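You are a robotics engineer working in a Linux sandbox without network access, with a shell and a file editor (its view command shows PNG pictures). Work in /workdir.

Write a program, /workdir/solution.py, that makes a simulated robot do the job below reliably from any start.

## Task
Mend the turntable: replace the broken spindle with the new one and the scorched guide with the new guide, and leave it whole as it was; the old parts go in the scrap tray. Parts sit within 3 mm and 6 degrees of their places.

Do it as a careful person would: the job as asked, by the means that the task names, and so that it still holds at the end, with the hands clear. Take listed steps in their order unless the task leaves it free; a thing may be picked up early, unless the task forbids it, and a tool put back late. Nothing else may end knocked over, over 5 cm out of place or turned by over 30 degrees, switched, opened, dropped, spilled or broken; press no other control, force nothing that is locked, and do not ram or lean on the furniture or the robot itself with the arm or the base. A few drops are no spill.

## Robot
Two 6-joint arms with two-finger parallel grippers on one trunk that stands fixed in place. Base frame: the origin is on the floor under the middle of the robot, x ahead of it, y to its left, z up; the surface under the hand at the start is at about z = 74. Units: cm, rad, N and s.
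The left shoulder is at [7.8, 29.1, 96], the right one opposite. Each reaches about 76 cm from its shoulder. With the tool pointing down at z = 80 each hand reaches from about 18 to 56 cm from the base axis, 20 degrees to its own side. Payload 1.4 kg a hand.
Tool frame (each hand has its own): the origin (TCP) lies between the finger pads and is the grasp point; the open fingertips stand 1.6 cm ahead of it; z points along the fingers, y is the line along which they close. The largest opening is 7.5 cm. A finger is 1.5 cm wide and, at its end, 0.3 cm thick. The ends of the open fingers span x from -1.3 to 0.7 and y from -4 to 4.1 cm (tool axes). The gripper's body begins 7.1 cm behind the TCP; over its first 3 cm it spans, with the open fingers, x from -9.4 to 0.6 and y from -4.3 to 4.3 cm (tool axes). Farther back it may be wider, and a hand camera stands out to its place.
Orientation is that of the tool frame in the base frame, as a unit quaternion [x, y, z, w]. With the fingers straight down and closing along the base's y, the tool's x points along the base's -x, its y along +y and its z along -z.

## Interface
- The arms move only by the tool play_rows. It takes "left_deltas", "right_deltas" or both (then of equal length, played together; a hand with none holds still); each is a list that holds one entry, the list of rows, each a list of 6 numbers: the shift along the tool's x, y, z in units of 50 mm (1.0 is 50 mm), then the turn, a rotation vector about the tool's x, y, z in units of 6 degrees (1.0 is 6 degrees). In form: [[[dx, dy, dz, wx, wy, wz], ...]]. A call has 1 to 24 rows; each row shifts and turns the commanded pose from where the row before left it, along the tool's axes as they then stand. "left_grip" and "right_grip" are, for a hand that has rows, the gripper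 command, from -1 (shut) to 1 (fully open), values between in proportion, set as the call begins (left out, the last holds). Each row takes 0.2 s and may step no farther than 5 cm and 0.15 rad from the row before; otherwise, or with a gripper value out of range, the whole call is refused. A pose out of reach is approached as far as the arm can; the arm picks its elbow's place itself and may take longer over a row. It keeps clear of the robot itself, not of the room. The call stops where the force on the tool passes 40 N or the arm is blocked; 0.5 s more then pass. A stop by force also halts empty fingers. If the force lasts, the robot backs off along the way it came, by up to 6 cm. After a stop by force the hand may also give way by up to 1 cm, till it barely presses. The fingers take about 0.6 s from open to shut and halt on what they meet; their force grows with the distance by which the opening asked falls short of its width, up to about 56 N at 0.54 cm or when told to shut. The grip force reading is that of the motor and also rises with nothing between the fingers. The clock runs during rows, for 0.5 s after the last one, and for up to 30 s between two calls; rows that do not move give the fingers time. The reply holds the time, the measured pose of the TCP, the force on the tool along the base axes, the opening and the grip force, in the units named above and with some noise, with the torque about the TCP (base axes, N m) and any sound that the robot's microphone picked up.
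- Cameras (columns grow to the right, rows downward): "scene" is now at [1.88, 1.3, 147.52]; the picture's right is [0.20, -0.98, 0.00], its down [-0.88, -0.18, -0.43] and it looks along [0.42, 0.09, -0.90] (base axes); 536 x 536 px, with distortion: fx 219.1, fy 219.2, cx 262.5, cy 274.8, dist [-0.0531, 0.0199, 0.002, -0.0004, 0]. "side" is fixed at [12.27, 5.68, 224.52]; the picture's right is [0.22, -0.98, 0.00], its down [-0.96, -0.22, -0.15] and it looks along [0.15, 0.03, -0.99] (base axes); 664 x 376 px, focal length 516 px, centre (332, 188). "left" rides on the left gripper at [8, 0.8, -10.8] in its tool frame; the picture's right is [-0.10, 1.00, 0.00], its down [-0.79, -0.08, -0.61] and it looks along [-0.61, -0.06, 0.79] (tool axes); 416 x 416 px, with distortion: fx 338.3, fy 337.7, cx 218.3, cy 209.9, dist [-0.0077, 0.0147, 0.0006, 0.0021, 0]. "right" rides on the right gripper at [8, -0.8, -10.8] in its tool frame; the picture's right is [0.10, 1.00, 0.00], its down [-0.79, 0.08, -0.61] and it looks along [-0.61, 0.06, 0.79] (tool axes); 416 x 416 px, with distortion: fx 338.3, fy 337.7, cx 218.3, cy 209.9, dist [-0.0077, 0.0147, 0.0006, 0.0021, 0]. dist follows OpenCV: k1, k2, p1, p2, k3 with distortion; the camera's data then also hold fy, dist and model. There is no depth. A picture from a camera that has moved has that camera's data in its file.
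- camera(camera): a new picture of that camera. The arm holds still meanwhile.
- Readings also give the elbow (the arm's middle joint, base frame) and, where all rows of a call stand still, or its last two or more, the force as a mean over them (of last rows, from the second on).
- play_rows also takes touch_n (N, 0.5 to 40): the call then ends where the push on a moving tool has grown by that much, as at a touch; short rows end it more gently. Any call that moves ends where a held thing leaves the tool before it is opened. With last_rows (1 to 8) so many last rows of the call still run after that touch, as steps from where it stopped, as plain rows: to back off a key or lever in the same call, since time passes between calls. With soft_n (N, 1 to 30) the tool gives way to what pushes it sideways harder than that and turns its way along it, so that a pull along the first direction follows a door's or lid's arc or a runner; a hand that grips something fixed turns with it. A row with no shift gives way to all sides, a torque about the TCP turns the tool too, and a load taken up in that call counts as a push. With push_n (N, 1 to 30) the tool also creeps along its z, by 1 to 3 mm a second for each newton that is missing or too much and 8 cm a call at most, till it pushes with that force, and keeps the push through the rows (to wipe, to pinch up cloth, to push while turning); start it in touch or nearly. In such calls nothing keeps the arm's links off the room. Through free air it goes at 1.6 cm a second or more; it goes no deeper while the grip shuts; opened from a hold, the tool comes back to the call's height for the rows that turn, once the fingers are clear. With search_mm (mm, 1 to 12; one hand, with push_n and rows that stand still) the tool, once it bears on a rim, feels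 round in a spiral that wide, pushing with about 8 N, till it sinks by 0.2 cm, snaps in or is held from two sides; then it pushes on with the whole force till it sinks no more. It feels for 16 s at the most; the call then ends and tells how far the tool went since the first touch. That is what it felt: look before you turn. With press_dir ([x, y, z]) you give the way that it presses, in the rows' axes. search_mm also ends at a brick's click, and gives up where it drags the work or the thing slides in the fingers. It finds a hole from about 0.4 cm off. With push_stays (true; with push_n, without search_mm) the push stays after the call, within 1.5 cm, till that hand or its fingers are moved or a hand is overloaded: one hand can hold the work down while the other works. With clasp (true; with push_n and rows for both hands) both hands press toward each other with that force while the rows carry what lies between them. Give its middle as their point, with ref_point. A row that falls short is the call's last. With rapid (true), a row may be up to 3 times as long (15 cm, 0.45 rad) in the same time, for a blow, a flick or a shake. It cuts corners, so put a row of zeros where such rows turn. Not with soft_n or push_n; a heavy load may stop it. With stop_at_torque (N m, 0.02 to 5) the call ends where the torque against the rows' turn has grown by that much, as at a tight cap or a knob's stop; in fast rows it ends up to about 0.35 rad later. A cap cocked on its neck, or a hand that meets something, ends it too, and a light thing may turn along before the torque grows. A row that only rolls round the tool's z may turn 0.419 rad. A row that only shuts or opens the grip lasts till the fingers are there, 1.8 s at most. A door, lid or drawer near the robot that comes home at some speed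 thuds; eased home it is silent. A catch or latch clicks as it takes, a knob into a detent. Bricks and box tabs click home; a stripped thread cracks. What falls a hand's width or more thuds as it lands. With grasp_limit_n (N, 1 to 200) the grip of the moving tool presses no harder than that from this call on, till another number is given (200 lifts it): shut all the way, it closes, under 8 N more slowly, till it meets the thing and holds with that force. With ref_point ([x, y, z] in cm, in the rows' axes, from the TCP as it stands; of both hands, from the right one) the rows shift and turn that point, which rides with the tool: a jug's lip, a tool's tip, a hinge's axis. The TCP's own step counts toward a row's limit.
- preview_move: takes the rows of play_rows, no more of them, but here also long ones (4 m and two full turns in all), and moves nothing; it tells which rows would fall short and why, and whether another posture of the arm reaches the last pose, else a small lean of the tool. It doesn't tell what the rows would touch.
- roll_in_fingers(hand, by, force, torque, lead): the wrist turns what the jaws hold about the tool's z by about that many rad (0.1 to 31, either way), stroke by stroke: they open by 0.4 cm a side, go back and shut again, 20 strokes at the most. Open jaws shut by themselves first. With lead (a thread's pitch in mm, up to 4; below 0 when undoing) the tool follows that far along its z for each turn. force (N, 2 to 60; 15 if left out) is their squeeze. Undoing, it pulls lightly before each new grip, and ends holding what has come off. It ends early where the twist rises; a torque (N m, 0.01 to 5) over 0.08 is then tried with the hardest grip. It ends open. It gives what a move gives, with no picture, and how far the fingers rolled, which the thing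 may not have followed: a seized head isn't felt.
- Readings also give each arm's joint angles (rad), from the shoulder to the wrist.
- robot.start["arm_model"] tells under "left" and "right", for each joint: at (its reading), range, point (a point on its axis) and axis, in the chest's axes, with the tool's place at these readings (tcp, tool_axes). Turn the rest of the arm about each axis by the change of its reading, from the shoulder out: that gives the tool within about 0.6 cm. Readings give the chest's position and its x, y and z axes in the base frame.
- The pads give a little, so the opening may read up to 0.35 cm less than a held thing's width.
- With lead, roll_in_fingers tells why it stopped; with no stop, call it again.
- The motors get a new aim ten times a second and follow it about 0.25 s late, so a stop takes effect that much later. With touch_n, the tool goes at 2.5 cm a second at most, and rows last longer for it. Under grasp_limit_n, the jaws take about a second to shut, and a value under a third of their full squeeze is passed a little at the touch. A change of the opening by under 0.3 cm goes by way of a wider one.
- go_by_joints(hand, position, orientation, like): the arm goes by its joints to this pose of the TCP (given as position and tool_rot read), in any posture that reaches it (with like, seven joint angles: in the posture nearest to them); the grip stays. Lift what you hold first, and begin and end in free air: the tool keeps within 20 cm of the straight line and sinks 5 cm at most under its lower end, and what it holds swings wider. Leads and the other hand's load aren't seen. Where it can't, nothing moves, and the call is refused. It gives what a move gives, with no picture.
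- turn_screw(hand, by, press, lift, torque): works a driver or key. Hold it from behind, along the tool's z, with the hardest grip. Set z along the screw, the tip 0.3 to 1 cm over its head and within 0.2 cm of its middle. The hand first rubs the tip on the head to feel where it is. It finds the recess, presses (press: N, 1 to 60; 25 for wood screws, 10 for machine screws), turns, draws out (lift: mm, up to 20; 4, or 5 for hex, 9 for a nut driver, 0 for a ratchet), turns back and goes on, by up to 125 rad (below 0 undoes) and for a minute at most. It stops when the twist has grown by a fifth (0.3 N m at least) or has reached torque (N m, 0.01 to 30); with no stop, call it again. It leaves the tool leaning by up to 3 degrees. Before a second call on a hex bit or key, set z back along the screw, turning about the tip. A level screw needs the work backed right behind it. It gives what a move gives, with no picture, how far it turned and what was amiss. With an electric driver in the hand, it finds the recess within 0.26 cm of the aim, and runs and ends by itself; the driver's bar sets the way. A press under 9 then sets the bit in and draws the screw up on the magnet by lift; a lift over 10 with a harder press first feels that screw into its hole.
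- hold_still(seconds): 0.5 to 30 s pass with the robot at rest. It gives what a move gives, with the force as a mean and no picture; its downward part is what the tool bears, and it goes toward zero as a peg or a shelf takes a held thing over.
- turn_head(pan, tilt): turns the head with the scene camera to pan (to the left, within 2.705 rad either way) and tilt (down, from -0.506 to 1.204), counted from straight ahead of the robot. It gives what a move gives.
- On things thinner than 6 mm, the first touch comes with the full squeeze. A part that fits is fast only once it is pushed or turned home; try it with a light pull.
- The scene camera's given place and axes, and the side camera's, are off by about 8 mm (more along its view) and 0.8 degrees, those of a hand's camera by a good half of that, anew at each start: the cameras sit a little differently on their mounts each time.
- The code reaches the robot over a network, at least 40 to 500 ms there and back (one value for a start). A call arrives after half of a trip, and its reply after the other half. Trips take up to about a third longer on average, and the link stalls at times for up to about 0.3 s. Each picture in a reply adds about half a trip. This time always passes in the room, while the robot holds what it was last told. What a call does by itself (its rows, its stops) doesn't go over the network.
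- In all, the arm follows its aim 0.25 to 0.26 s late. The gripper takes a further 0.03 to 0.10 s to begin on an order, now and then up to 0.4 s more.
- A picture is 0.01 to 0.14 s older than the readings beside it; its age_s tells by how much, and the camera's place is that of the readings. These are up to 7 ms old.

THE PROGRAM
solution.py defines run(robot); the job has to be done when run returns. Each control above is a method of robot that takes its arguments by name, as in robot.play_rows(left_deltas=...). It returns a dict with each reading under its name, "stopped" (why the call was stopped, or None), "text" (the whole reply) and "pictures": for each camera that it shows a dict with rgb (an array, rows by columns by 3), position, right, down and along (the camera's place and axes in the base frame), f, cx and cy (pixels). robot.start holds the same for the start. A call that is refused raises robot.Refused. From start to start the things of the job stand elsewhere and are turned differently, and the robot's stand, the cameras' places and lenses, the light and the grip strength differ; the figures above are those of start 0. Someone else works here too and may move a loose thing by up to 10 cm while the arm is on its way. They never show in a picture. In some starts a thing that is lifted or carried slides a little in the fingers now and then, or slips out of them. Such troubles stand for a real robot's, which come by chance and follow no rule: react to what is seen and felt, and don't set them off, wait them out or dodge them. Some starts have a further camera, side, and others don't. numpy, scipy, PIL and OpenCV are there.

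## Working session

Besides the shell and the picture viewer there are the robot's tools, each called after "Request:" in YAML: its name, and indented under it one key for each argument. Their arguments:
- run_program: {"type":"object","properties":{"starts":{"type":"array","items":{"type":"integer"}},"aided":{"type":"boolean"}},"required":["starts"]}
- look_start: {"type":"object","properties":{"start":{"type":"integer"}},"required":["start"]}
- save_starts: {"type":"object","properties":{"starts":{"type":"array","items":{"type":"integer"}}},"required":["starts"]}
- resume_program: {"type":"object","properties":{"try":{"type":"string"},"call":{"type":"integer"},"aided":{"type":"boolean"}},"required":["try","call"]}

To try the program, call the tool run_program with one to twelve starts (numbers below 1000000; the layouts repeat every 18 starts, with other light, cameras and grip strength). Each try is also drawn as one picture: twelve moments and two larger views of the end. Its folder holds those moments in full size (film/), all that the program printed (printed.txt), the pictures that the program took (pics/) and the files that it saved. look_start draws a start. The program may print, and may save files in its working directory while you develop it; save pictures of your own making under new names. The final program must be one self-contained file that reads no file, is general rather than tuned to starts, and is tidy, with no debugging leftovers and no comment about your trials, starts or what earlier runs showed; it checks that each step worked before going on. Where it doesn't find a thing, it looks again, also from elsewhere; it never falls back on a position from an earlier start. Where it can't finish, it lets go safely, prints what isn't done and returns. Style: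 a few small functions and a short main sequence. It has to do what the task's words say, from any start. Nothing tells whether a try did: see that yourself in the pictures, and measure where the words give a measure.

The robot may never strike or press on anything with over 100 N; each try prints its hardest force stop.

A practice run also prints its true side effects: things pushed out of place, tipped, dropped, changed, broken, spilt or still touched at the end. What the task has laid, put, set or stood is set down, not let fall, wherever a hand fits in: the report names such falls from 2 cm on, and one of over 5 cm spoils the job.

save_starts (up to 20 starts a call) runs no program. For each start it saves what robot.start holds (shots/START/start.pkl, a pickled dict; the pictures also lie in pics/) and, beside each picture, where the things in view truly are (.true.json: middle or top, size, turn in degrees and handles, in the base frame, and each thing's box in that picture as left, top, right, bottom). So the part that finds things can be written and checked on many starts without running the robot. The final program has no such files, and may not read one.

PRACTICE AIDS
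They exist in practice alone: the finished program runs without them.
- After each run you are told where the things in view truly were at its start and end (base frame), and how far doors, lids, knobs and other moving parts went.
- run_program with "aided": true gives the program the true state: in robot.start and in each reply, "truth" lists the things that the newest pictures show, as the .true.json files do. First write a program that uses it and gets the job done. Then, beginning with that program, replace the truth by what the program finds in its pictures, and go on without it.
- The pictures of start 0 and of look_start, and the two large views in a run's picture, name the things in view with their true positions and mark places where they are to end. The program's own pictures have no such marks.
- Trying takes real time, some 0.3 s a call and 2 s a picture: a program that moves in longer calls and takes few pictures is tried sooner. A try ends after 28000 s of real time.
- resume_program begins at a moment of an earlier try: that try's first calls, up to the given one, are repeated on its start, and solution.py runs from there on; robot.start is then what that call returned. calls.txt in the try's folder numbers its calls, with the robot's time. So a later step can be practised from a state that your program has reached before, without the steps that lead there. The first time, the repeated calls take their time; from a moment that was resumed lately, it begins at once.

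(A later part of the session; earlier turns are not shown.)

```bash
cd /workdir; cat src/h_things.py src/i_find.py
```

```text
# ---------------------------------------------------------------- the things of the job

PAD = np.array([0.0, 0.0, 0.6])
TIP_CORNERS = np.array([[0.69, 0.0, 1.39], [-0.39, 0.0, 1.39]])
PLATTER_SEAT, GUIDE_SEAT, SPINDLE_SEAT = up(3.27), up(0.35), up(1.45) @ turn("z", -np.pi / 2)
MAKESHIFT_COST = 3.0
Grasp = namedtuple("Grasp", "tool opening widths cost")


def pinch(lean):
    """A tool that points down, leaning about its closing line, with its lowest corner at z = 0."""
    tool = turn("y", -rad(lean)) @ FINGERS_DOWN @ shift(-PAD)
    return up(-apply(tool, TIP_CORNERS)[:, 2].min()) @ tool


def radial_grasps(angles, radius, z, leans, opening, widths, slant=0, cost=0.0):
    """Grasps that close along a radius, with the hand facing either way round."""
    places = [turn("z", rad(angle)) @ shift(radius, 0, z) @ turn("y", rad(slant)) for angle in angles]
    return [Grasp(place @ turn("z", rad(way)) @ pinch(lean), opening, widths, cost + (abs(lean - 12) / 60) ** 2)
            for place, way, lean in product(places, (90, -90), leans)]


def moved(grasps, *poses):
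    return [grasp._replace(tool=pose @ grasp.tool) for pose in poses for grasp in grasps]


def glass_rim(eye, z, channel=DARK):
    """The platter shows a dark line along those parts of its rim that are seen about from above."""
    edges = outline(circle(12.19, z, 180), channel)
    rays = eye - edges.points
    slant = np.arctan2(-(rays * edges.points)[:, :2].sum(1) / 12.19, rays[:, 2])
    return only(edges, (slant > rad(-23)) & (slant < rad(32)))


class Base(Thing):
    """Its frame lies on the hub, 5 cm over the table, with x toward the back wall."""
    solids = (box((-15.3, 15.3), (-15.1, 15.1), (-5, 0.0)), box((14.5, 15.3), (-15.1, 15.1), (0, 4.6)),
              box((-15.3, -9.3), (-15.1, 15.1), (-5, 0.4)), box((9.3, 15), (-15.1, 15.1), (-5, 0.4)),
              box((-15, 15), (9.3, 15.1), (-5, 0.4)), box((-15, 15), (-15.1, -9.3), (-5, 0.4)),
              box((-15, 15), (14.7, 15.1), (-5, 0.9)), box((-15, 15), (-15.1, -14.7), (-5, 0.9)),
              box((-13, 13), (-17.2, 17.2), (-5, -4.6)), box((21, 60), (-30, 38), (-5, 24)),
              box((-80, 80), (76, 120), (-5, 80)))
    rests, cell, distance, covered = spins(up(5), -45, 46, 3), 0.4, 46, True

    well = joined(outline(circle(9.27, 0.46, 120)[::-1], PALE), outline(circle(0.8, 0.16, 24), DARK),
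                  outline(circle(0.2, 0.18, 10) + [0, -3.1, 0], RED))

    def shapes(self):
        return (self.shape if self.covered else lambda eye: self.well,)

    def shape(self, eye):
        """The front edge and the side rails, with the platter in its place."""
        parts = [outline([[-14.52, 14, 0.36], [-14.52, -14, 0.36]], PALE)]
        for side in (1, -1):
            for y, z in [(14.75, 0.89)] if eye[1] * side > 14.75 else [(14.75, 0.31), (15.0, 0.89)]:
                parts.append(outline([[14 * side, y * side, z], [-14 * side, y * side, z]], PALE))
        edges = joined(*parts)
        through = edges.points + (eye - edges.points) * 2.8 / eye[2]
        return joined(only(edges, norm(through[:, :2], axis=1) > 12.7), glass_rim(eye, PLATTER_SEAT[2, 3]))


class Tray(Thing):
    solids = (box((-11.5, 11.5), (-12.5, 12.5), (-3, -2.6)),
              *(box((x - 0.25, x + 0.25), (-12.5, 12.5), (-3, 0)) for x in (-11.3, 11.3)),
              *(box((-11.5, 11.5), (y - 0.25, y + 0.25), (-3, 0)) for y in (-12.3, 12.3)))
    rests, cell, distance = spins(up(3), -90, 90, 3), 0.5, 40

    def shape(self, eye):
        return silhouette(eye, [corners(box((-11.5, 11.5), (-12.5, 12.5), (-3, 0)))], RED, 0.8)


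class Block(Thing):
    solids = (cylinder(2.8, (-1.6, 0)),)
    rests, cell, distance = [up(1.6)], 0.15, 24

    def shape(self, eye):
        return joined(outline(circle(2.8, 0, 48), ANY), outline(circle(0.75, 0, 24), DARK))


class Part(Thing):
    """A thing to be carried: it has grasps, makeshift ones that let it turn, a force to hold it with and a weight."""
    weight, cell, hover, on_edge = 0.0, 0.15, 0.9, up(2.3)
    lift, entry, foot = 3.0, 0.0, np.eye(4)
    watchers, snug = ("holder", "helper"), (0, FULL_OPENING)
    makeshifts, failed, fallen = [], (), False

    def droop(self, opening):
        return 0.0

    def has_its_colour(self, picture, pose):
        return True

    def come_to_rest(self):
        self.put(self.pose, spread(0.4, 3))

    def stances(self):
        """A flat part may also lie with one side up on something."""
        leaning = (up(self.radius * np.sin(angle)) @ turn("y", angle) @ rest
                   for angle in rad([12, 22]) for rest in self.rests[::8])
        return self.rests, [pose for lean in leaning for pose in spins(lean, 0, 360, 30)]

    def height(self, pose):
        """How far its frame lies over its lowest point at this pose."""
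        return (self.balls[:, 3] - self.balls[:, :3] @ pose[2, :3]).max()

    def lying_at(self, place):
        """Its pose if it lay at another place as it does now."""
        return shift(place - self.point) @ up(self.height(self.pose)) @ self.pose


class Spindle(Part):
    """Its frame lies on top of the head, with x toward the lobe that has the red dot."""
    lobe = np.r_[circle(2.46, 0, 4, -0.39, 0.39), circle(2.66, -0.54, 4, -0.386, 0.386),
                 prism(np.array([[1, 0.8, 0], [1, -0.8, 0]]), 0.22)]
    pieces = [prism(circle(1.36, 0, 30), 0.22), prism(circle(0.64, 0, 16), 2.65), *three(lobe)]
    dot = np.array([1.82, 0, 0])
    balls = np.r_[balls(np.concatenate(three([[2.1, 0.5, -0.2], [2.1, -0.5, -0.2], [1, 0, -0.2]])), 0.55),
                  balls([[0, 0, -0.3], [0, 0, -1.2], [0, 0, -2.1]], 0.65)]
    lying = up(1.95) @ turn("y", rad(-58))
    on_edge, on_head = up(2.2) @ turn("y", rad(-85)), turn("y", np.pi)
    rests = spins(up(2.78), 0, 120, 8) + spins(lying, 0, 360, 10)
    along_lobe = radial_grasps((0, 120, 240), 0.62, -1.0, range(-18, 43, 6), 5.6, (3.3, 4.5))
    across_lobes = radial_grasps([90], 0, -1.0, range(-84, 85, 6), 7.0, (4.6, 5.5), cost=0.25)
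    by_stem = radial_grasps(range(0, 180, 30), 0, 1.0, range(-60, 61, 10), 3.2, (0.9, 1.6), cost=0.5)
    by_lobe = moved(radial_grasps([0], 0, -0.5, range(-45, 61, 15), 2.2, (0.1, 1.6), cost=MAKESHIFT_COST),
                    *(shift(1.9, 0, -0.22) @ turn("y", angle) for angle in rad([90, 70, 110, 50])))
    thirds = spins(up(0), 0, 360, 120)
    grasps = along_lobe + moved(moved(across_lobes, shift(-0.4, 0, 0)), *thirds) + moved(by_stem, on_head)
    makeshifts = moved(by_lobe, *thirds)
    radius, distance, force, hover, entry = 2.7, 22, 25, 0.6, 1.3
    foot, watchers, seats = up(-2.65), ("holder",), [SPINDLE_SEAT]

    def shapes(self):
        return self.shape, partial(self.shape, channel=COLD), partial(self.shape, channel=ANY)

    def has_its_colour(self, picture, pose):
        return np.median(sample(picture.channels[RED], picture.locate(apply(pose, self.balls[None, :, :3])))) < 0.5

    def stances(self):
        """It may also lie on its head, or askew against something."""
        tipped = [turn("y", -rad(tip)) @ turn("z", rad(roll)) for tip in (30, 55, 80, 150) for roll in (0, 30, 60, 90)]
        askew = [pose for tip in tipped for pose in spins(up(self.height(tip)) @ tip, 0, 360, 20)]
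        return self.rests, spins(self.on_head, 0, 120, 8) + askew

    def shape(self, eye, channel=PALE):
        edges = silhouette(eye, self.pieces, channel, 0.2)
        return joined(edges, outline(circle(0.2, 0, 10) + self.dot, RED)) if eye[2] > 0.3 * norm(eye) else edges

    def orient(self, picture):
        spots = apply(self.pose, three(np.r_[circle(0.08, 0, 7), circle(0.45, 0, 7)] + self.dot))
        red = sample(picture.channels[RED], picture.locate(spots))
        marks = red[:, :8].mean(1) - np.median(red[:, 8:], axis=1)
        shown = marks.max() > max(0.12, 2 * np.median(marks))
        if shown:
            self.spin(rad(120) * marks.argmax())
        return shown != (tilt(self.pose) > rad(100))


class BrokenSpindle(Spindle):
    grasps = [grasp._replace(widths=(0.7 * grasp.widths[0], grasp.widths[1])) for grasp in Spindle.grasps]

    def orient(self, picture):
        return super().orient(picture) or self.point[2] < TABLE_Z + 5

    def shape(self, eye, channel=DARK):
        """The ends of the two lobes without the dot are chipped, and so left out."""
        edges = super().shape(eye, channel)
        return only(edges, (norm(edges.points[:, :2], axis=1) < 2.1) | (edges.points[:, 0] > 0.5))


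class Guide(Part):
    """Its frame lies in the middle of the band, with x toward a wheel."""
    band = [prism(np.r_[circle(7.14, 0.4, 2, a, a + rad(12)), circle(7.52, 0.4, 2, a, a + rad(12))], 0.8)
            for a in rad(np.arange(0, 360, 12))]
    wheels = three(apply(turn("y", np.pi / 2), prism(circle(0.68, 8.27, 16), 0.55)))
    balls = np.r_[balls(circle(7.4, 0, 48), 0.45), balls(circle(7.8, 0, 3), 0.7)]
    rests, distance = spins(up(0.7), 0, 120, 4), 30
    grasps = radial_grasps([a for a in range(0, 360, 10) if 30 <= a % 120 <= 90], 7.33, -0.05, range(0, 37, 12),
                           1.9, (0.12, 0.9))
    radius, force = 8.3, 30

    def shapes(self):
        return self.shape, self.plain_shape

    def shape(self, eye):
        return joined(outline(circle(7.52, 0.4, 60), PALE, 1), outline(circle(7.14, 0.4, 60)[::-1], PALE, 1),
                      silhouette(eye, self.wheels, DARK, 0.2, self.band))

    def rim(self, eye):
        return circle(7.5, 0.4, 80)

    def plain_shape(self, eye, channel=ANY):
        return joined(silhouette(eye, self.band, channel, 0.8, self.wheels),
                      silhouette(eye, self.wheels, channel, 0.2, self.band))


class ScorchedGuide(Guide):
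    wheels, share = three(apply(turn("y", np.pi / 2), prism(circle(0.62, 8.2, 16), 0.5))), 0.55
    grasps = moved(Guide.grasps, up(-0.2))

    def shape(self, eye):
        return self.plain_shape(eye, WARM)


class Platter(Part):
    """Its frame lies level with the top of the rim. Its balls reach lower than it does, as it may droop."""
    solids = (cylinder(12.2, (-1.2, 0)), cylinder(11.6, (-2.3, -1.2)))
    balls = np.r_[balls(circle(11.0, -1.4, 36), 1.4), balls(circle(8.2, -2.1, 24), 1.4), balls(circle(2, -1.7, 6), 1.4)]
    lugs = np.concatenate(three(np.r_[circle(0.3, -2, 8), circle(0.5, -2, 16)] + [0, 2.05, 0]))
    rests, seats, distance, share, clear = [up(2.3)], [PLATTER_SEAT], 34, 0.75, True
    grasps = radial_grasps(range(0, 360, 20), 11.35, -1.5, range(0, 25, 12), 2.4, (0.2, 0.95), slant=30)
    radius, force, snug, weight, lift, watchers = 12.2, 200, (0.47, 0.72), 5.6, 4.2, ("helper",)

    def shapes(self):
        return self.shape, partial(self.shape, channel=ANY)

    def shape(self, eye, channel=DARK):
        return glass_rim(eye, 0, channel)

    def rim(self, eye):
        return self.shape(eye).points

    def orient(self, picture):
        """Over the table its lugs show as pale spots; faint ones count only where they are expected."""
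        if self.point[2] > TABLE_Z + 4:
            return True
        angles = rad(np.arange(-60, 60))
        spots = np.array([apply(self.pose @ turn("z", angle), self.lugs) for angle in angles])
        pale = sample(picture.channels[PALE], picture.locate(spots))
        marks = np.clip(pale / np.median(pale), 0.9, 1.2).mean(1)
        shown = marks.max() - np.median(marks) > 0.015 or abs(angles[marks.argmax()]) < rad(8)
        if shown:
            self.spin(angles[marks.argmax()])
        return shown or tilt(self.pose) > rad(3)

    def come_to_rest(self):
        self.rests = [Platter.rests[0] @ turn("z", yaw(self.pose))]
        flat = shift(self.point[:2], TABLE_Z) @ self.rests[0]
        if near(self.pose, flat, 1.2, 10):
            self.put(flat, spread([0.5, 0.5, 0.15], [0.4, 0.4, 3]))
        else:
            super().come_to_rest()

    def height(self, pose):
        return super().height(pose) - 1.2

    def droop(self, opening):
        """The sloping rim wedges between the fingers: the wider they stay, the lower its far side hangs."""
        return rad(np.interp(opening, (0.4, 0.55, 0.7, 1.0), (-5, 0, 1.5, 13)))


# ---------------------------------------------------------------- finding things

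SEARCH = ((0, 0), (0, -16), (0, 16), (14, 0), (-10, 0), (10, -30), (10, 30))
SURFACES = (TABLE_Z, TABLE_Z + 0.8, TABLE_Z + 5.1)
LOOSE = spread(0.6, 5)
VIEWS = ((1.0, 68, 0), (1.0, 60, 50), (1.0, 60, -50), (1.5, 75, 0), (1.2, 50, 100), (1.2, 50, -100))
Match = namedtuple("Match", "fit pose doubt shape free usual")


def merit(match):
    return match.fit.count * match.fit.share * (0.8 if match.doubt is LOOSE else 1)


def is_sure(match):
    return match.usual and match.fit.share > 0.85 and match.fit.count > 55


def take(picture, thing, match):
    """Puts the thing where the match shows it, at the height of the surface that it was sought on."""
    found = picture.camera.pose @ match.fit.pose
    pose = turn("z", yaw(found @ inv(match.pose))) @ match.pose
    thing.put(shift((found - pose)[:2, 3], 0) @ pose, match.doubt)
    return observe(picture, thing, match.shape, match.free)


class Finder(Bench):
    """Knows the things of the job and finds them with the hands' cameras."""

    def __init__(self, robot):
        super().__init__(robot)
        self.base, self.tray = self.add(Base, "base"), self.add(Tray, "scrap tray")
        self.block, self.platter = self.add(Block, "drilled block"), self.add(Platter, "glass platter")
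        self.old_spindle, self.new_spindle = self.add(BrokenSpindle, "broken spindle"), self.add(Spindle, "new spindle")
        self.old_guide, self.new_guide = self.add(ScorchedGuide, "scorched guide"), self.add(Guide, "new guide")
        self.parts = [thing for thing in self.things if isinstance(thing, Part)]
        self.guess = Thing(self.belief, "guess")

    def see(self, picture, thing):
        """Whether the picture shows the thing about where it is believed to be."""
        covered = thing is self.base and self.base.covered
        free = picture.free if covered else self.unhidden(picture, thing, thing.point[2] + 0.4)
        return thing.known and any(observe(picture, thing, shape, free) for shape in thing.shapes())

    def see_hub(self, picture):
        """Ties the picture to the base, and to the new spindle on it, which also shows through the platter."""
        base, spindle = self.base, self.new_spindle
        marks = [base, spindle] if not spindle.holder and norm(spindle.point - base.point) < 2 else [base]
        return any([self.see(picture, mark) for mark in marks])

    def is_possible(self, picture, part, seen_pose, surface):
        """A part has its colour, does not sink into the surface and is not the other part of its kind."""
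        pose = picture.camera.pose @ seen_pose
        twins = [other for other in self.parts if other.known and other is not part and other.balls is part.balls]
        return (part.has_its_colour(picture, pose) and pose[2, 3] - part.height(pose) > surface - 0.8
                and all(norm(twin.point - pose[:3, 3]) > 3 for twin in twins))

    def matches(self, picture, thing, centre, reach, stance, surface):
        """For each of its shapes, where the picture best shows the thing resting on the surface, if it does."""
        centre = np.r_[centre[:2], surface + stance[0][2, 3]]
        free = self.unhidden(picture, thing, centre[2] + 0.4)
        rests = [up(surface) @ rest for rest in stance]
        if thing not in self.parts:
            doubts = [spread([1.5, 1.5, 0.05], [0.1, 0.1, 4])]
        elif surface == TABLE_Z and stance is thing.rests:
            doubts = [spread([0.6, 0.6, 0.15], [1.5, 1.5, 5]), LOOSE]
        else:
            doubts = [LOOSE]

        def match(pose, doubt):
            self.guess.put(pose, doubt)
            return Match(measure(picture, self.guess, shape, free)[0], pose, doubt, shape, free, stance is thing.rests)

        for shape in thing.shapes():
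            poses = likely_poses(picture, free, shape, rests, centre, reach, thing.cell)
            best = max(starmap(match, product(poses, doubts)), key=merit)
            fit = best.fit
            if (fit.share > thing.share + 0.05 and fit.count > 0.3 * len(shape(inv(fit.pose)[:3, 3]).points)
                    and (thing not in self.parts or self.is_possible(picture, thing, fit.pose, surface))):
                yield best

    def spot(self, picture, thing, centre, reach, ways):
        """Takes the best match for the thing near the centre, for any of these stances and surfaces; or None."""
        doubtful = []
        for match in chain.from_iterable(self.matches(picture, thing, centre, reach, *way) for way in ways):
            if is_sure(match) and take(picture, thing, match):
                return match
            doubtful.append(match)
        return next((match for match in sorted(doubtful, key=merit)[::-1] if take(picture, thing, match)), None)

    def sighting(self, picture, part):
        """The pose of a level part as this picture alone shows it, or None."""
        self.guess.put(part.pose, spread(0.4, [0.5, 0.5, 4]))
        fit, _ = measure(picture, self.guess, part.shape, self.unhidden(picture, part, part.point[2] + 0.4))
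        return picture.camera.pose @ fit.pose if fit.share > part.share - 0.1 and fit.count > 45 else None

    def views(self, arm, point, distance):
        """Pictures of a point from one side after another."""
        ready = bool(faces(arm, point, distance))
        if ready:
            yield self.look(arm)
        for farther, elevation, azimuth in VIEWS[ready:]:
            if self.face(arm, point, distance * farther, elevation, azimuth):
                yield self.look(arm)

    def confirm(self, arm, part):
        """Whether further views bear out a match and show how the part is turned."""
        hits, oriented = 0, False
        for count, picture in enumerate(self.views(arm, part.point, part.distance)):
            if self.see(picture, part):
                hits, oriented = hits + 1, part.orient(picture) or oriented
            elif count > 2 * hits:
                return False
            if oriented and hits > 1:
                return True
        return False

    def identify(self, picture, thing, centre):
        """Whether the picture shows the thing, where it was or else on the table, the tray or the base."""
        known, pose = thing.known, thing.pose
        if thing not in self.parts:
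            return self.see(picture, thing) or self.spot(picture, thing, centre, 18, [(thing.rests, TABLE_Z)])
        if norm(centre - self.base.point) < 12:
            self.see_hub(picture)
        if self.see(picture, thing) and thing.orient(picture):
            return True
        match = self.spot(picture, thing, centre, 18, product(thing.stances(), SURFACES if known else SURFACES[:1]))
        if match and (is_sure(match) and thing.orient(picture) or self.confirm(picture.camera.holder, thing)):
            return True
        thing.put(pose, LOOSE)
        thing.known = known
        return False

    def find(self, thing, point=None, arm=None, patience=len(SEARCH)):
        """Looks for a thing round the point or where it was last, then farther off."""
        point = thing.point if point is None else point
        for count, (x, y) in enumerate(SEARCH[:patience]):
            place = point + [x, y, 0]
            looker = arm or (self.left if place[1] > self.base.point[1] + 3 else self.right)
            self.park(self.other(looker))
            distance = thing.distance + 12 * (count > 0 or not thing.known) * (thing.distance < 35)
            pictures = islice(self.views(looker, place, distance), 2 if count else 6)
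            if any(self.identify(picture, thing, place) for picture in pictures):
                return True
            arm = None
        return False

    def require(self, thing, *where):
        if not self.find(thing, *where):
            raise GiveUp(f"the {thing.name} is not to be seen")

    def calibrate(self, arm):
        """Views of the base from several sides show how far the arm's readings are off."""
        self.park(self.other(arm))
        shown = filter(lambda picture: self.see(picture, self.base), self.views(arm, self.base.point, 40))
        if len(list(islice(shown, 3))) < 2:
            raise GiveUp(f"the {arm.side} camera does not show the base")

    def survey(self):
        """Finds all that stands on the table; the old parts are taken to be in their places."""
        for arm in (self.left, self.right):
            self.look(arm)
        self.require(self.base, np.array([40, 0, TABLE_Z + 5]), self.left)
        self.platter.put(self.base.pose @ PLATTER_SEAT, spread(0.3, 1))
        self.calibrate(self.right)
        self.require(self.tray, apply(self.base.pose, [0, -30, -3]))
        self.find(self.block, apply(self.base.pose, [-12, -26, -3]), patience=1)
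        self.require(self.new_spindle, apply(self.base.pose, [-14, -27, -3]))
        self.calibrate(self.left)
        self.require(self.new_guide, apply(self.base.pose, [0, 30, -4]))
        self.base.covered = False
        self.base.loosen(spread([0.15, 0.15, 0.03], [0, 0, 0.2]))
        seats = {self.platter: PLATTER_SEAT, self.old_guide: GUIDE_SEAT, self.old_spindle: SPINDLE_SEAT}
        for part, seat in seats.items():
            part.put(self.base.pose @ seat, spread([0.5, 0.5, 0.1], [0.5, 0.5, 2]))

    def free_place(self, arm, part, middle, wish, spare=1.8):
        """Looks round the middle for the place nearest to the wish where the table is bare and the part has room."""
        grid = level_grid(np.r_[middle[:2], TABLE_Z], 36, 1.0)
        own = norm((grid - part.point)[..., :2], axis=2) < part.radius + 1
        beside = np.array([distances(self.base.solids, apply(inv(self.base.pose), row)) > 0.5 for row in grid])
        bare, room, wood = np.zeros(own.shape, np.uint8), np.zeros(own.shape), None
        for x, y in ((0, 0), (-8, 12), (10, 12), (16, -4), (-10, -4), (2, 20)):
            if (room > spare).sum() <= 10 and self.face(arm, middle + [x, y * arm.outward, 0], 48, 60):
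                picture = self.look(arm)
                pixels = picture.locate(grid)
                seen = sample(self.unhidden(picture, part, TABLE_Z), pixels) > 0.99
                red, green, blue = cv2.split(np.log(sample(picture.channels[ANY], pixels) + 0.05))
                tint = np.dstack([red - blue, red - green, green / 3])
                wood = np.median(tint[seen & (norm(grid - middle, axis=2) < 15)], 0) if wood is None else wood
                bare[seen & beside & (own | (norm(tint - wood, axis=2) < 0.2))] = 1
                room = cv2.distanceTransform(np.pad(bare, 1), cv2.DIST_L2, 5)[1:-1, 1:-1] - part.radius
        if room.max() <= 0:
            raise GiveUp(f"there is no room on the table for the {part.name}")
        places = grid[room >= min(spare, room.max())]
        return places[norm(places[:, :2] - wish[:2], axis=1).argmin()]
```

```bash
cd /workdir; cat src/j_handle.py src/k_main.py
```

```text
# ---------------------------------------------------------------- picking and placing

LEAST_ROOM, HAND_MARGIN = 0.12, 1.3
SLIDES = (([0.05, 0.03, 0.05], [0.3, 0.6, 0.15]), ([0.3, 0.1, 0.3], [3, 6, 1]), ([0.6, 0.2, 0.6], [8, 18, 5]))
RUBS = [0.27 * UP] + [apply(turn("z", rad(155 * k)), [0.3 + 0.035 * k, 0, 0.27]) for k in range(12)]
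Plan = namedtuple("Plan", "arm grasp goal")


class Retry(Exception):
    """A step did not work and is to be begun again."""


def need(condition, trouble):
    if not condition:
        raise Retry(trouble)


def in_fingers(tool, cm, degrees):
    """Doubt about a part's pose, given along and about the axes of the tool that holds it."""
    slopes = adjoint(tool @ shift(PAD))
    return slopes @ spread(cm, degrees) @ slopes.T


def hand_fits(bench, arm, part, pose, grasp, margin):
    """Whether the open hand has room at a part with this pose; toward the fingertips it needs less."""
    tool = pose @ grasp.tool
    hand = bench.arm_balls(arm, tool, hand_balls(grasp.opening))
    hand[:, 3] += np.minimum(0.1 * norm(hand[:, :3] - tool[:3, 3], axis=1), margin) - 0.35
    blocks_view = "holder" not in part.watchers and arm.outward * (tool[1, 3] - bench.base.point[1]) < -3
    return not blocks_view and bench.gap(arm, hand, [part, bench.other(arm)]) > 0


def carrying_way(bench, part, plan):
    """Balls for the arm and its load at each pose of a free way from the part to its goal; empty if none."""
    hand = np.r_[hand_balls(plan.grasp.widths[1]), placed(inv(plan.grasp.tool), part.balls)]
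    start, end = (up(part.lift) @ pose @ plan.grasp.tool for pose in (part.pose, plan.goal))
    way = bench.route(plan.arm, start, end, hand, [part, bench.other(plan.arm)])
    stations = [up(-part.lift) @ start, *way, up(-part.lift) @ end, up(3) @ end] if way else []
    return [bench.arm_balls(plan.arm, pose, hand) for pose in plan.arm.path(stations, 5.0)]


def watching_posts(bench, part, plan):
    """Poses from which the other hand's camera sees the part over the base, clear of the way that it comes."""
    helper, point, distance = bench.other(plan.arm), bench.base.point + UP, part.distance + 4
    way = np.concatenate(carrying_way(bench, part, plan))
    holder = bench.arm_balls(plan.arm, plan.goal @ plan.grasp.tool, hand_balls(0))
    present = [helper.pose] if faces(helper, point, distance) else []
    for view in chain(present, bench.viewpoints(helper, point, distance, 62)):
        eye = apply(view, helper.mount[:3, 3])
        edges = apply(plan.goal, part.rim(apply(inv(plan.goal), eye)))
        rays = apply(inv(view @ helper.mount), edges + UP)
        if ((np.abs(rays[:, :2]) < 0.58 * rays[:, 2:]).all() and in_sight(eye, edges, holder) > 55
                and in_sight(eye, point[None], holder) and clearance(bench.arm_balls(helper, view), way) > 4):
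            yield view


def ways_to_hold(bench, part, pose, goals, arms, cramped=False):
    """Arms and grasps that suit the pose and a goal: first those that leave the joints room and have not failed."""
    grasps, margin = (part.grasps + part.makeshifts, HAND_MARGIN / 2) if cramped else (part.grasps, HAND_MARGIN)
    options = []
    turns = [norm(to_twist(inv(pose) @ goal)[3:]) for goal in goals]
    for (rank, arm), grasp in product(enumerate(arms), grasps):
        room = min(arm.room(pose @ grasp.tool), 0.5)
        if room > LEAST_ROOM and hand_fits(bench, arm, part, pose, grasp, margin):
            cost = grasp.cost + 0.2 * rank + 0.15 * sum(near(pose @ grasp.tool, tool, 5, 30) for tool in part.failed)
            for goal, angle in zip(goals, turns):
                least = min(room, arm.room(goal @ grasp.tool))
                if least > LEAST_ROOM:
                    options.append((cost + 0.02 * angle - least, Plan(arm, grasp, goal)))
    plans = (plan for _, plan in sorted(options, key=lambda option: option[0]))
    return (plan for plan in plans if hand_fits(bench, plan.arm, part, plan.goal, plan.grasp, margin))


def make_plan(bench, part, goals, arms, cramped=False):
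    plans = islice(ways_to_hold(bench, part, part.pose, goals, arms, cramped), 30)
    return next((plan for plan in plans if carrying_way(bench, part, plan)), None)


class Transfer:
    """One hand takes one part from where it lies to a goal."""

    def __init__(self, bench, part, plan):
        self.bench, self.part, self.plan = bench, part, plan
        self.origin, self.droop, self.begun = part.pose, 0.0, False
        self.arm, self.grasp, self.goal = plan
        self.helper, self.free_trim = bench.other(self.arm), self.arm.trim
        self.watchers = [self.arm if role == "holder" else self.helper for role in part.watchers]

    def holds(self):
        least, most = self.grasp.widths
        return self.part.holder is self.arm and least < self.arm.opening < most and self.arm.squeeze > 8

    def check(self):
        """Makes sure that the part is still held, and follows how it hangs."""
        need(self.holds(), "it is not between the fingers")
        part, tool, before = self.part, self.grasp.tool, self.droop
        self.droop = -np.sign(tool[:2, 1] @ tool[:2, 3]) * part.droop(self.arm.opening)
        part.anchor = shift(PAD) @ turn("x", self.droop - before) @ shift(-PAD) @ part.anchor

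    def post_helper(self):
        bench, helper = self.bench, self.helper
        posts = islice(watching_posts(bench, self.part, self.plan), 6 if helper in self.watchers else 0)
        if any(near(helper.pose, post, 0.01, 0.1) or bench.travel(helper, post) for post in posts):
            bench.see_hub(bench.look(helper))
        else:
            bench.park(helper)

    def reach(self):
        """Brings the open fingers round the part, looking on the way whether it is still there."""
        bench, arm, part, tool = self.bench, self.arm, self.part, self.grasp.tool
        arm.grip(self.grasp.opening)
        above = part.pose @ tool @ up(-4.5)
        if not bench.route(arm, arm.pose, above):
            bench.park(arm)
        need(bench.travel(arm, above), "there is no way to it")
        for back in (1.8, 0):
            need(arm not in self.watchers or bench.see(bench.look(arm), part), "it has been moved")
            self.begun = True
            arm.settle(part.pose @ tool @ up(-back), 0.2, tries=3, step=0.6)
        need(near(arm.pose, part.pose @ tool, 0.6, 3), "the hand is blocked")

    def shut(self):
        """Shuts the fingers; their opening tells if they have gone too deep or not deep enough, and they try anew."""
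        arm, part, (least, most) = self.arm, self.part, self.part.snug
        arm.grip(0, part.force)
        for _ in range(4):
            if self.grasp.widths[0] < arm.opening < least:
                part.anchor = up(-0.22) @ part.anchor
            elif arm.opening > min(self.grasp.widths[1], most):
                part.anchor, least = up(0.35 if arm.opening > 1 else 0.18) @ part.anchor, 0
            else:
                return
            arm.grip(self.grasp.opening)
            arm.settle(part.pose @ self.grasp.tool, 0.1, tries=2, step=0.6)
            arm.grip(0, part.force)

    def pick(self):
        arm, part, tool = self.arm, self.part, self.grasp.tool
        self.reach()
        self.origin, self.free_trim = part.pose, arm.trim
        self.shut()
        start, opening = arm.pose, arm.opening
        caught = from_twist(to_twist(inv(start) @ part.pose @ tool) * [1, 0, 1, 0, 1, 0])
        part.put(start @ caught @ inv(tool), in_fingers(tool, [0.3, 0.1, 0.25], [3, 3, 1.3 if part.weight else 3]), arm)
        self.check()
        arm.load = (apply(part.local, -1.5 * UP), part.weight)
        for height in (0.6 * part.lift,) * bool(part.weight) + tuple(part.lift + np.arange(3)):
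            self.move(up(height) @ self.origin, step=0.4)
            need(not part.weight or arm.opening < opening + 0.09, "it sags in the fingers")
            if height >= part.lift and part.point[2] > self.origin[2, 3] + part.lift - 1:
                return
        raise Retry("it does not come loose")

    def watch(self, picture):
        """Sees how the part sits in the fingers, allowing for a slide if it is not where it was."""
        before = self.bench.belief.covariance.copy()
        for cm, degrees in SLIDES:
            self.part.loosen(in_fingers(inv(self.part.local), cm, degrees))
            if self.bench.see(picture, self.part):
                return True
        self.bench.belief.covariance = before
        return False

    def glance(self):
        if self.arm in self.watchers and self.grasp.cost < MAKESHIFT_COST:
            self.watch(self.bench.look(self.arm))

    def move(self, pose, **options):
        self.arm.move(pose @ inv(self.part.local), **options)
        self.check()

    def carry(self, pose):
        arrived = self.bench.travel(self.arm, pose @ inv(self.part.local), 1.5 if self.part.weight else 2.0)
        self.check()
        need(arrived, "its way is blocked")

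    def steer(self, goal):
        """Holds the part where the shoulder can swing it down onto the goal while the other joints stick."""
        arm, part, goal = self.arm, self.part, goal @ self.part.foot
        for leeway in np.maximum(0.07, np.linspace(0, 0.2, 16)):
            foot = part.pose @ part.foot
            hover, landing = arm.swung(goal, goal[2, 3] + part.hover), arm.swung(foot, goal[2, 3])
            if near(landing, goal, leeway, 1.5) and near(foot, hover, 0.35, 3):
                return
            pose = (arm.nudged(foot, hover[:3, 3]) if near(landing, goal, 0.6, 1.4) else hover) @ inv(part.foot)
            need(arm.room(pose @ inv(part.local)) > 0.02, "it sits askew in the fingers")
            self.move(pose, step=0.5)

    def align(self, seat):
        """Steers the part over its seat on the base by pictures that show both."""
        bench, seen = self.bench, 0
        for looker in islice(cycle(self.watchers[::-1]), 6):
            picture = bench.look(looker)
            bench.see_hub(picture)
            if self.watch(picture):
                seen += 1
                self.steer(up(self.part.entry) @ bench.base.pose @ seat)
            if seen == 3:
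                break
        need(seen, "it is not to be seen in the fingers")

    def lower(self, goal):
        self.move(self.arm.swung(self.part.pose, goal[2, 3] - 0.2), step=0.25, press=1.0)

    def set_down(self, goal):
        self.carry(up(self.part.lift) @ goal)
        self.glance()
        self.move(self.arm.swung(goal, goal[2, 3] + 1.2), step=0.5)
        self.lower(goal)

    def press_home(self, home):
        """Rubs a part to and fro in its hole till it sinks onto the shaft, then presses it till it snaps on."""
        arm, part = self.arm, self.part

        def sinks(offset, force=None):
            foot = arm.nudged(part.pose @ part.foot, (home @ part.foot)[:3, 3] + offset)
            self.move(foot @ inv(part.foot), step=0.2, press=force)
            return part.point[2] < home[2, 3] + 0.5

        if any(map(sinks, RUBS)):
            for force in (4, 8, 13):
                if not sinks(0, force) or self.bench.snapped:
                    return

    def insert(self, seat):
        """Tells whether the part has gone home; if not, it is lifted off again."""
        arm, part = self.arm, self.part
        self.align(seat)
        home, trim = self.bench.base.pose @ seat, arm.trim
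        self.lower(up(part.entry) @ home)
        if part.entry:
            self.press_home(home)
        if near(part.pose, home, 0.5 if part.entry else 0.7, 8):
            return True
        arm.trim = trim
        self.move(arm.nudged(part.pose, np.r_[part.point[:2], home[2, 3] + part.entry + part.hover]), step=0.25)
        return False

    def release(self):
        """Lets the support take the part over, opens the fingers and draws them away."""
        arm, part, pose = self.arm, self.part, self.arm.pose
        if part.holder:
            part.fallen = not self.holds()
            part.come_to_rest()
            if part.fallen and norm(part.point[:2] - self.origin[:2, 3]) < 2:
                part.put(self.origin, LOOSE)
        if arm.load[1] or part.entry:
            arm.load, arm.trim = NO_LOAD, self.free_trim
            arm.move(pose, press=0)
        arm.grip(self.grasp.opening)
        arm.move(pose @ up(-2.5), up(3) @ pose @ up(-3.5), step=0.6)
        self.begun = False

    def let_go(self):
        """Puts a part that is still held back where it was taken from, and frees the hand."""
        if self.holds():
            with suppress(Retry):
                self.set_down(self.origin)
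        if self.begun:
            self.release()

    def lay(self):
        self.bench.park(self.helper)
        self.pick()
        self.glance()
        self.set_down(self.goal)
        self.release()

    def fit(self):
        seat = min(self.part.seats, key=lambda seat: norm(to_twist(inv(self.goal) @ self.bench.base.pose @ seat)))
        self.post_helper()
        self.pick()
        self.glance()
        self.carry(up(self.part.lift) @ self.goal)
        need(any(self.insert(seat) for _ in range(6)), "it does not go home")
        self.release()


# ---------------------------------------------------------------- the job

LEEWAYS = (0.15, 0.15, 0.16, 0.17, 0.18, 0.2, 0.22, 0.24, 0.24, 0.24, 0.24, 0.24)
GUIDE_LEEWAYS = (0.21, 0.22, 0.23, 0.24, 0.25, 0.26)
TRUST, GLASS_SHIFT = np.array([[0.15], [1.0]]), np.array([[0.28], [0.0]])


class Job(Finder):
    """The steps of the repair; each is repeated until the pictures show it done."""

    def bring(self, part, arrived, goals, arms, fitting=False):
        """Takes the part to one of the goals, by way of the bare table if no grasp suits both ends."""
        for leeway in LEEWAYS:
            self.require(part)
            if arrived(leeway):
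                return
            poses = goals()
            plan = make_plan(self, part, poses, arms)
            if not plan and not fitting:
                plan = make_plan(self, part, poses, arms, cramped=True)
            transfer = Transfer(self, part, plan or self.plan_regrasp(part, poses, arms))
            try:
                if plan and fitting:
                    transfer.fit()
                else:
                    transfer.lay()
            except Retry as trouble:
                print(f"{part.name}: {trouble}; trying again")
                part.failed += (transfer.origin @ transfer.grasp.tool,)
                part.loosen(spread(0.4, 3))
            finally:
                transfer.let_go()
        raise GiveUp(f"the {part.name} does not get to its place")

    def stopovers(self, part, goals, arms, spare):
        """Lists of poses on the bare table that bring the part nearer to its goals, the most useful first."""
        def leading(poses, targets):
            good = np.array([any(ways_to_hold(self, part, pose, targets, arms)) for pose in poses])
            safe = good & np.roll(good, 1) & np.roll(good, -1)
            return list(compress(poses, safe if safe.any() else good))

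        wish = apply(self.base.pose, [-12, 34 * arms[0].outward, -5])
        place = self.free_place(arms[0], part, wish, wish, spare)
        stands = spins(shift(place) @ part.rests[0], 0, 360, 15)
        yield leading(stands, goals)
        if tilt(part.pose) > rad(20):
            turned = spins(part.lying_at(place), 0, 360, 15)
            yield leading(turned, goals)
            yield stands
            yield leading(turned, stands)
            yield spins(shift(place) @ part.on_edge, 0, 360, 15)

    def plan_regrasp(self, part, goals, arms):
        """Tries a place near by, then a roomy one; at last the hand makes do with less room or a makeshift grasp."""
        for cramped, spare in product((False, True), (1.8, 9)):
            if any(ways_to_hold(self, part, part.pose, [part.pose], arms, cramped)):
                for poses in self.stopovers(part, goals, arms, spare):
                    plan = make_plan(self, part, poses, arms, cramped)
                    if plan:
                        return plan
        raise GiveUp(f"no hand can take the {part.name}")

    def near_seat(self, part, pose, distance):
        return any(near(self.base.pose @ seat, pose, distance, 4) for seat in part.seats)

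    def seated(self, part, leeway):
        """A part that snaps into a socket is centred by that."""
        centred = self.snapped if part.entry else norm(apply(inv(self.base.pose), part.point)[:2]) < leeway
        return centred and self.near_seat(part, part.pose, 0.5)

    def install(self, part, arms, arrived=None):
        def goals():
            return [self.base.pose @ seat for seat in part.seats]

        self.bring(part, arrived or partial(self.seated, part), goals, arms, fitting=True)

    def in_tray(self, part):
        self.require(self.tray)
        return (np.abs(apply(inv(self.tray.pose) @ part.pose, part.balls[:, :3])) < [11.3, 12.3, 3]).all()

    def scrap(self, part):
        """A part that has fallen into the tray is taken up again and set down, if a hand fits in."""
        def goals():
            floor = self.tray.pose @ up(-2.6)
            rest = part.lying_at(floor[:3, 3]) if tilt(part.pose) > rad(40) else floor @ part.rests[0]
            return spins(rest, 0, 360, 15)

        self.bring(part, lambda _: self.in_tray(part), goals, [self.right, self.left])
        if part.fallen:
            with suppress(GiveUp):
                self.bring(part, lambda _: self.in_tray(part) and not part.fallen, goals, [self.right, self.left])

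    def take_out(self, part):
        """Once an old part is off the base the work can go on; the tray is checked again at the end."""
        try:
            self.scrap(part)
        except GiveUp:
            if norm(part.point - self.base.point) < 20:
                raise

    def set_platter_aside(self):
        platter, guide = self.platter, self.new_guide

        def arrived(_):
            return platter.point[2] < TABLE_Z + 4 and norm(platter.point - guide.point) > platter.radius + 6

        def goals():
            place = self.free_place(self.left, platter, apply(self.base.pose, [0, 48, -5]), [38, 45])
            return spins(shift(place) @ platter.rests[0], 0, 360, 10)

        self.bring(platter, arrived, goals, [self.left])

    def find_old_guide(self):
        """The new guide is to be turned as the old one is."""
        base, guide = self.base, self.old_guide
        pictures = filter(self.see_hub, self.views(self.right, base.point, 30))
        in_well = [(guide.rests, base.point[2] - 0.4)]
        if not any(self.spot(picture, guide, base.point, 1, in_well) for picture in pictures):
            self.require(guide)
        self.new_guide.seats = spins(GUIDE_SEAT @ turn("z", yaw(inv(base.pose) @ guide.pose)), 0, 360, 120)

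    def replace_spindle(self):
        self.take_out(self.old_spindle)
        self.put_spindle_in()

    def put_spindle_in(self):
        self.install(self.new_spindle, [self.right, self.left])

    def replace_guide(self):
        self.take_out(self.old_guide)
        self.put_guide_in()

    def put_guide_in(self):
        """The platter must not lie in the guide's way; a guide that shows nowhere is sought under it."""
        guide = self.new_guide
        guide.loosen(spread(0.4, 2))
        if not self.find(guide):
            guide.put(shift(self.platter.point[:2], TABLE_Z) @ guide.rests[0], LOOSE)
        self.set_platter_aside()
        self.install(guide, [self.left, self.right])

    def misfits(self):
        """How far platter and guide lie off the spindle, from two sides: glass shifts things along a view."""
        parts, ways, offsets = (self.platter, self.new_guide), [], []
        for arm in (self.right, self.left):
            for picture in islice(self.views(arm, self.base.point + 3 * UP, 38), 3):
                self.see_hub(picture)
                spindle, *poses = found = [self.sighting(picture, part) for part in (self.new_spindle, *parts)]
                if all(pose is not None for pose in found) and self.near_seat(self.new_guide, poses[1], 1.5):
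                    way = turn("z", -heading(self.base.point - arm.camera.point))[:2, :2]
                    ways.extend(TRUST * way)
                    offsets.extend(TRUST * (way @ (poses - spindle)[:, :2, 3].T + GLASS_SHIFT))
                    break
        return norm(np.linalg.lstsq(ways, offsets, rcond=None)[0], axis=0) if ways else (np.inf, np.inf)

    def put_platter_back(self):
        """The platter may push the guide aside or ride up on the spindle; then both are put in anew."""
        platter, misfits = self.platter, np.full(2, np.inf)

        def arrived(leeway):
            height = apply(inv(self.base.pose @ PLATTER_SEAT), platter.point)[2]
            if height < -1.3:
                return False
            misfits[:] = self.misfits() if height < 0.33 else np.inf
            if not self.near_seat(platter, platter.pose, 0.6):
                misfits[0] = np.inf
            return misfits[0] < min(leeway + 0.06, 0.25) or misfits[1] > guide_leeway

        for attempt, guide_leeway in enumerate(GUIDE_LEEWAYS):
            if attempt or not self.snapped:
                self.set_platter_aside()
                self.put_spindle_in()
                self.put_guide_in()
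            self.install(platter, [self.left, self.right], arrived)
            if misfits[1] <= guide_leeway and self.snapped:
                return
        raise GiveUp("the platter does not settle on the guide")

    def check_scrap(self):
        self.scrap(self.old_spindle)
        self.scrap(self.old_guide)

    def clear_hands(self):
        for arm in (self.left, self.right, self.left):
            self.park(arm)


def run(robot):
    job = Job(robot)
    to_do = {"find the things": job.survey,
             "take the platter off": job.set_platter_aside,
             "see how the old guide lies": job.find_old_guide,
             "replace the spindle": job.replace_spindle,
             "replace the guide": job.replace_guide,
             "put the platter back": job.put_platter_back,
             "check the scrap tray": job.check_scrap}
    try:
        for name, step in list(to_do.items()):
            step()
            del to_do[name]
        print("The turntable is mended.")
    except GiveUp as reason:
        print(f"Stopped, as {reason}. Not done: {', '.join(to_do)}.")
    finally:
        job.clear_hands()
```

```bash
cd /workdir; cat dev/rec.py | head -120; grep -n -i "tray" runs/090_start310011/dbg.txt | cut -c1-200 | head -40
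```

```text
import pickle, time
np.set_printoptions(precision=2, suppress=True, linewidth=190)
import builtins
_out=open('dbg.txt','w')
def dprint(*a): builtins.print(*a,file=_out,flush=True)
def print(*a): builtins.print(*a);dprint('>>',*a)
SNAP=globals().get('SNAP')
BENCH=[]
def plain(v): return isinstance(v,(np.ndarray,float,int,bool,str,np.generic,type(None))) or type(v) in (tuple,list) and all(map(plain,v))
def objects(b):
    O={'bench':b,'belief':b.belief}
    for a in (b.left,b.right):
        O[a.side]=a
        for k,v in vars(a).items():
            if isinstance(v,Unknown): O[a.side+k]=v
    for t in b.things: O[t.name]=t
    return O
def snapshot(b):
    return pickle.dumps({n:{k:(('arm',v.side) if isinstance(v,Arm) else v) for k,v in vars(o).items() if (plain(v) or isinstance(v,Arm)) and k not in ('balls','solids','rests')} for n,o in objects(b).items()})
def restore(b):
    if not SNAP: return False
    import base64,zlib
    D=pickle.loads(zlib.decompress(base64.b64decode(SNAP)))
    for n,o in objects(b).items():
        for k,v in D.get(n,{}).items():
            if n=='belief':
                cur=getattr(o,k);cur[tuple(slice(0,m) for m in v.shape)]=v
            else: setattr(o,k,getattr(b,v[1]) if type(v) is tuple and len(v)==2 and isinstance(v[0],str) and v[0]=='arm' else v)
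    return True
_binit=Bench.__init__
def binit(self,r): _binit(self,r);BENCH.append(self)
Bench.__init__=binit
class Rec:
    def __init__(s,r):
        s._r=r;s.start=dict(r.start);s.log=[('start',{},s.start)];s.Refused=r.Refused;s.last=r.start;s.truth={};s.note(r.start);s.snaps={};s.n0=globals().get('CALL0',0)
        if s.start['t']>1:
            if not SNAP:
                for h in ('left','right'): s.start.update(r.go_by_joints(hand=h,position=s.start[h+'_position'],orientation=s.start[h+'_tool_rot']));s.n0+=1
            s.start['pictures']={h:r.camera(camera=h)['pictures'][h] for h in ('left','right')};s.n0+=2
        s.log+=[('none',{},{})]*s.n0
    def note(s,o): s.truth.update({t['name']:t for t in o.get('truth',[])})
    def snap(s):
        if BENCH: s.snaps[len(s.log)-1]=snapshot(BENCH[0])
    def __getattr__(s,n):
        def f(**k):
            o=getattr(s._r,n)(**k);s.log.append((n,k,o));s.last=o;s.note(o);return o
        return f
    def save(s):
        s.snap();pickle.dump(s.log,open('log.pkl','wb'));pickle.dump(s.snaps,open('snaps.pkl','wb'))
    def tr(s,*names):
        for t in s.last.get('truth',[]):
            if t['name'] in names: dprint('    TRUE',t['name'],t['centre'],'yaw',t['yaw'],'tilt',t['tilt'],t['foot_top_z'])
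def run(robot):
    r=Rec(robot)
    try: main(r)
    except Exception as e:
        import traceback;dprint(traceback.format_exc());print('EXC',repr(e)[:200])
    finally: r.save()
DBG={'n':0,'obs':[]}
def pstr(P): return '%s yaw %.1f tilt %.1f'%(P[:3,3],np.degrees(yaw(P)),np.degrees(tilt(P)))
_measure,_observe,_look,_move=measure,observe,Arm.look,Arm.move
def measure(*a):
    out=_measure(*a);DBG['m']=out;return out
def observe(picture,thing,shape,free):
    ok=_observe(picture,thing,shape,free);fit,(sl,prior,ch,post)=DBG['m'];E=shape(inv(fit.pose)[:3,3]);usual=shape==getattr(thing,'shape',shape)
    DBG['obs'].append(dict(n=picture.n,name=thing.name,ok=ok,fit=fit.pose,share=fit.share,cam=picture.camera.pose,pose=thing.pose,prior=prior,change=ch,pts=E.points,free=np.packbits(free>.5),usual=usual))
    tr={t['name']:t for t in picture.truth}.get(thing.name)
    b=BENCH[0];rel='rel %s'%apply(inv(b.base.pose),thing.point) if thing is not b.base and norm(thing.point-b.base.point)<9 else ''
    if thing.name!='fingers' and (usual or ok): dprint('   pic',picture.n,picture.camera.holder.side[0],thing.name,('OK' if ok else 'NO')+'*'*(not usual),'%.2f/%d chi %.0f'%(fit.share,fit.count,ch@inv(prior)@ch),pstr(thing.pose),rel,'TRUE %s %s %s'%(tr['centre'],tr['yaw'],tr['tilt']) if tr else '')
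    return ok
def look_(self):
    p=_look(self);p.n=len(self.robot.log)-1;p.truth=self.robot.last.get('truth',[]);self.robot.last['cam']=self.camera.pose;self.robot.last['mount']=self.camera.local;self.robot.last['opening']=self.opening;self.robot.log[0][2]['obs']=DBG['obs'];return p
def move_(self,*g,**k):
    self.robot.snap();ok=_move(self,*g,**k);e=to_twist(self.pose@inv(g[-1]));o=self.robot.last
    dprint('#%d t%.0f'%(len(self.robot.log)-1,o['t']),self.side[0],'to',g[-1][:3,3].round(1),'err',self.pose[:3,3]-g[-1][:3,3],np.degrees(e[3:]).round(1),'trim %.0f'%(abs(self.trim).max()*1e3),'Fz',o[self.side+'_contact_force'][2],'w',self.opening,k.get('press',''),'' if ok else 'STOP %s'%self.robot.log[-2][2].get('stopped'),o.get('heard') or '',*[l for l in o['text'].split('\n') if 'leant' in l])
    return ok
Arm.look,Arm.move=look_,move_
if 'Job' in globals():
    _mis,_sig=Job.misfits,Finder.sighting
    def mis(self):
        o=_mis(self);T=self.left.robot.truth;dprint('>> MISFIT',np.array(o),[T[n]['centre'] for n in ('glass platter','new guide') if n in T]);return o
    def sig(self,p,t):
        o=_sig(self,p,t);f=DBG['m'][0];dprint('   sight',p.n,t.name,'%.2f/%d'%(f.share,f.count),'NONE' if o is None else pstr(inv(self.base.pose)@o));return o
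    Job.misfits,Finder.sighting=mis,sig
13:   pic 21 r scrap tray OK 0.82/94 chi 1 [ 54.3  -29.41  77.  ] yaw -1.5 tilt 0.0  TRUE [54.5, -29.0, 75.5] -90.0 0
56:   pic 83 r scrap tray OK 0.83/100 chi 1 [ 54.45 -29.25  77.  ] yaw -0.8 tilt 0.1  TRUE [54.5, -29.0, 75.5] -90.0 0
76:   pic 109 r scrap tray OK 0.87/72 chi 2 [ 54.39 -29.26  77.  ] yaw -0.8 tilt 0.1  TRUE [54.5, -29.0, 75.5] -90.0 0
121:   pic 166 r scrap tray NO 0.12/11 chi 0 [ 54.43 -29.25  77.  ] yaw -0.7 tilt 0.1  TRUE [58.3, -43.5, 75.5] -87.0 0
122:   pic 166 r scrap tray OK 0.82/56 chi 1 [ 57.99 -44.09  76.99] yaw 2.1 tilt 0.0  TRUE [58.3, -43.5, 75.5] -87.0 0
145:   pic 195 r scrap tray OK 0.84/84 chi 1 [ 58.07 -44.03  76.99] yaw 2.2 tilt 0.0  TRUE [58.3, -43.5, 75.5] -87.0 0
223:   pic 285 r scrap tray OK 0.86/88 chi 3 [ 58.08 -43.84  76.98] yaw 2.5 tilt 0.0  TRUE [58.3, -43.5, 75.5] -87.0 0
```

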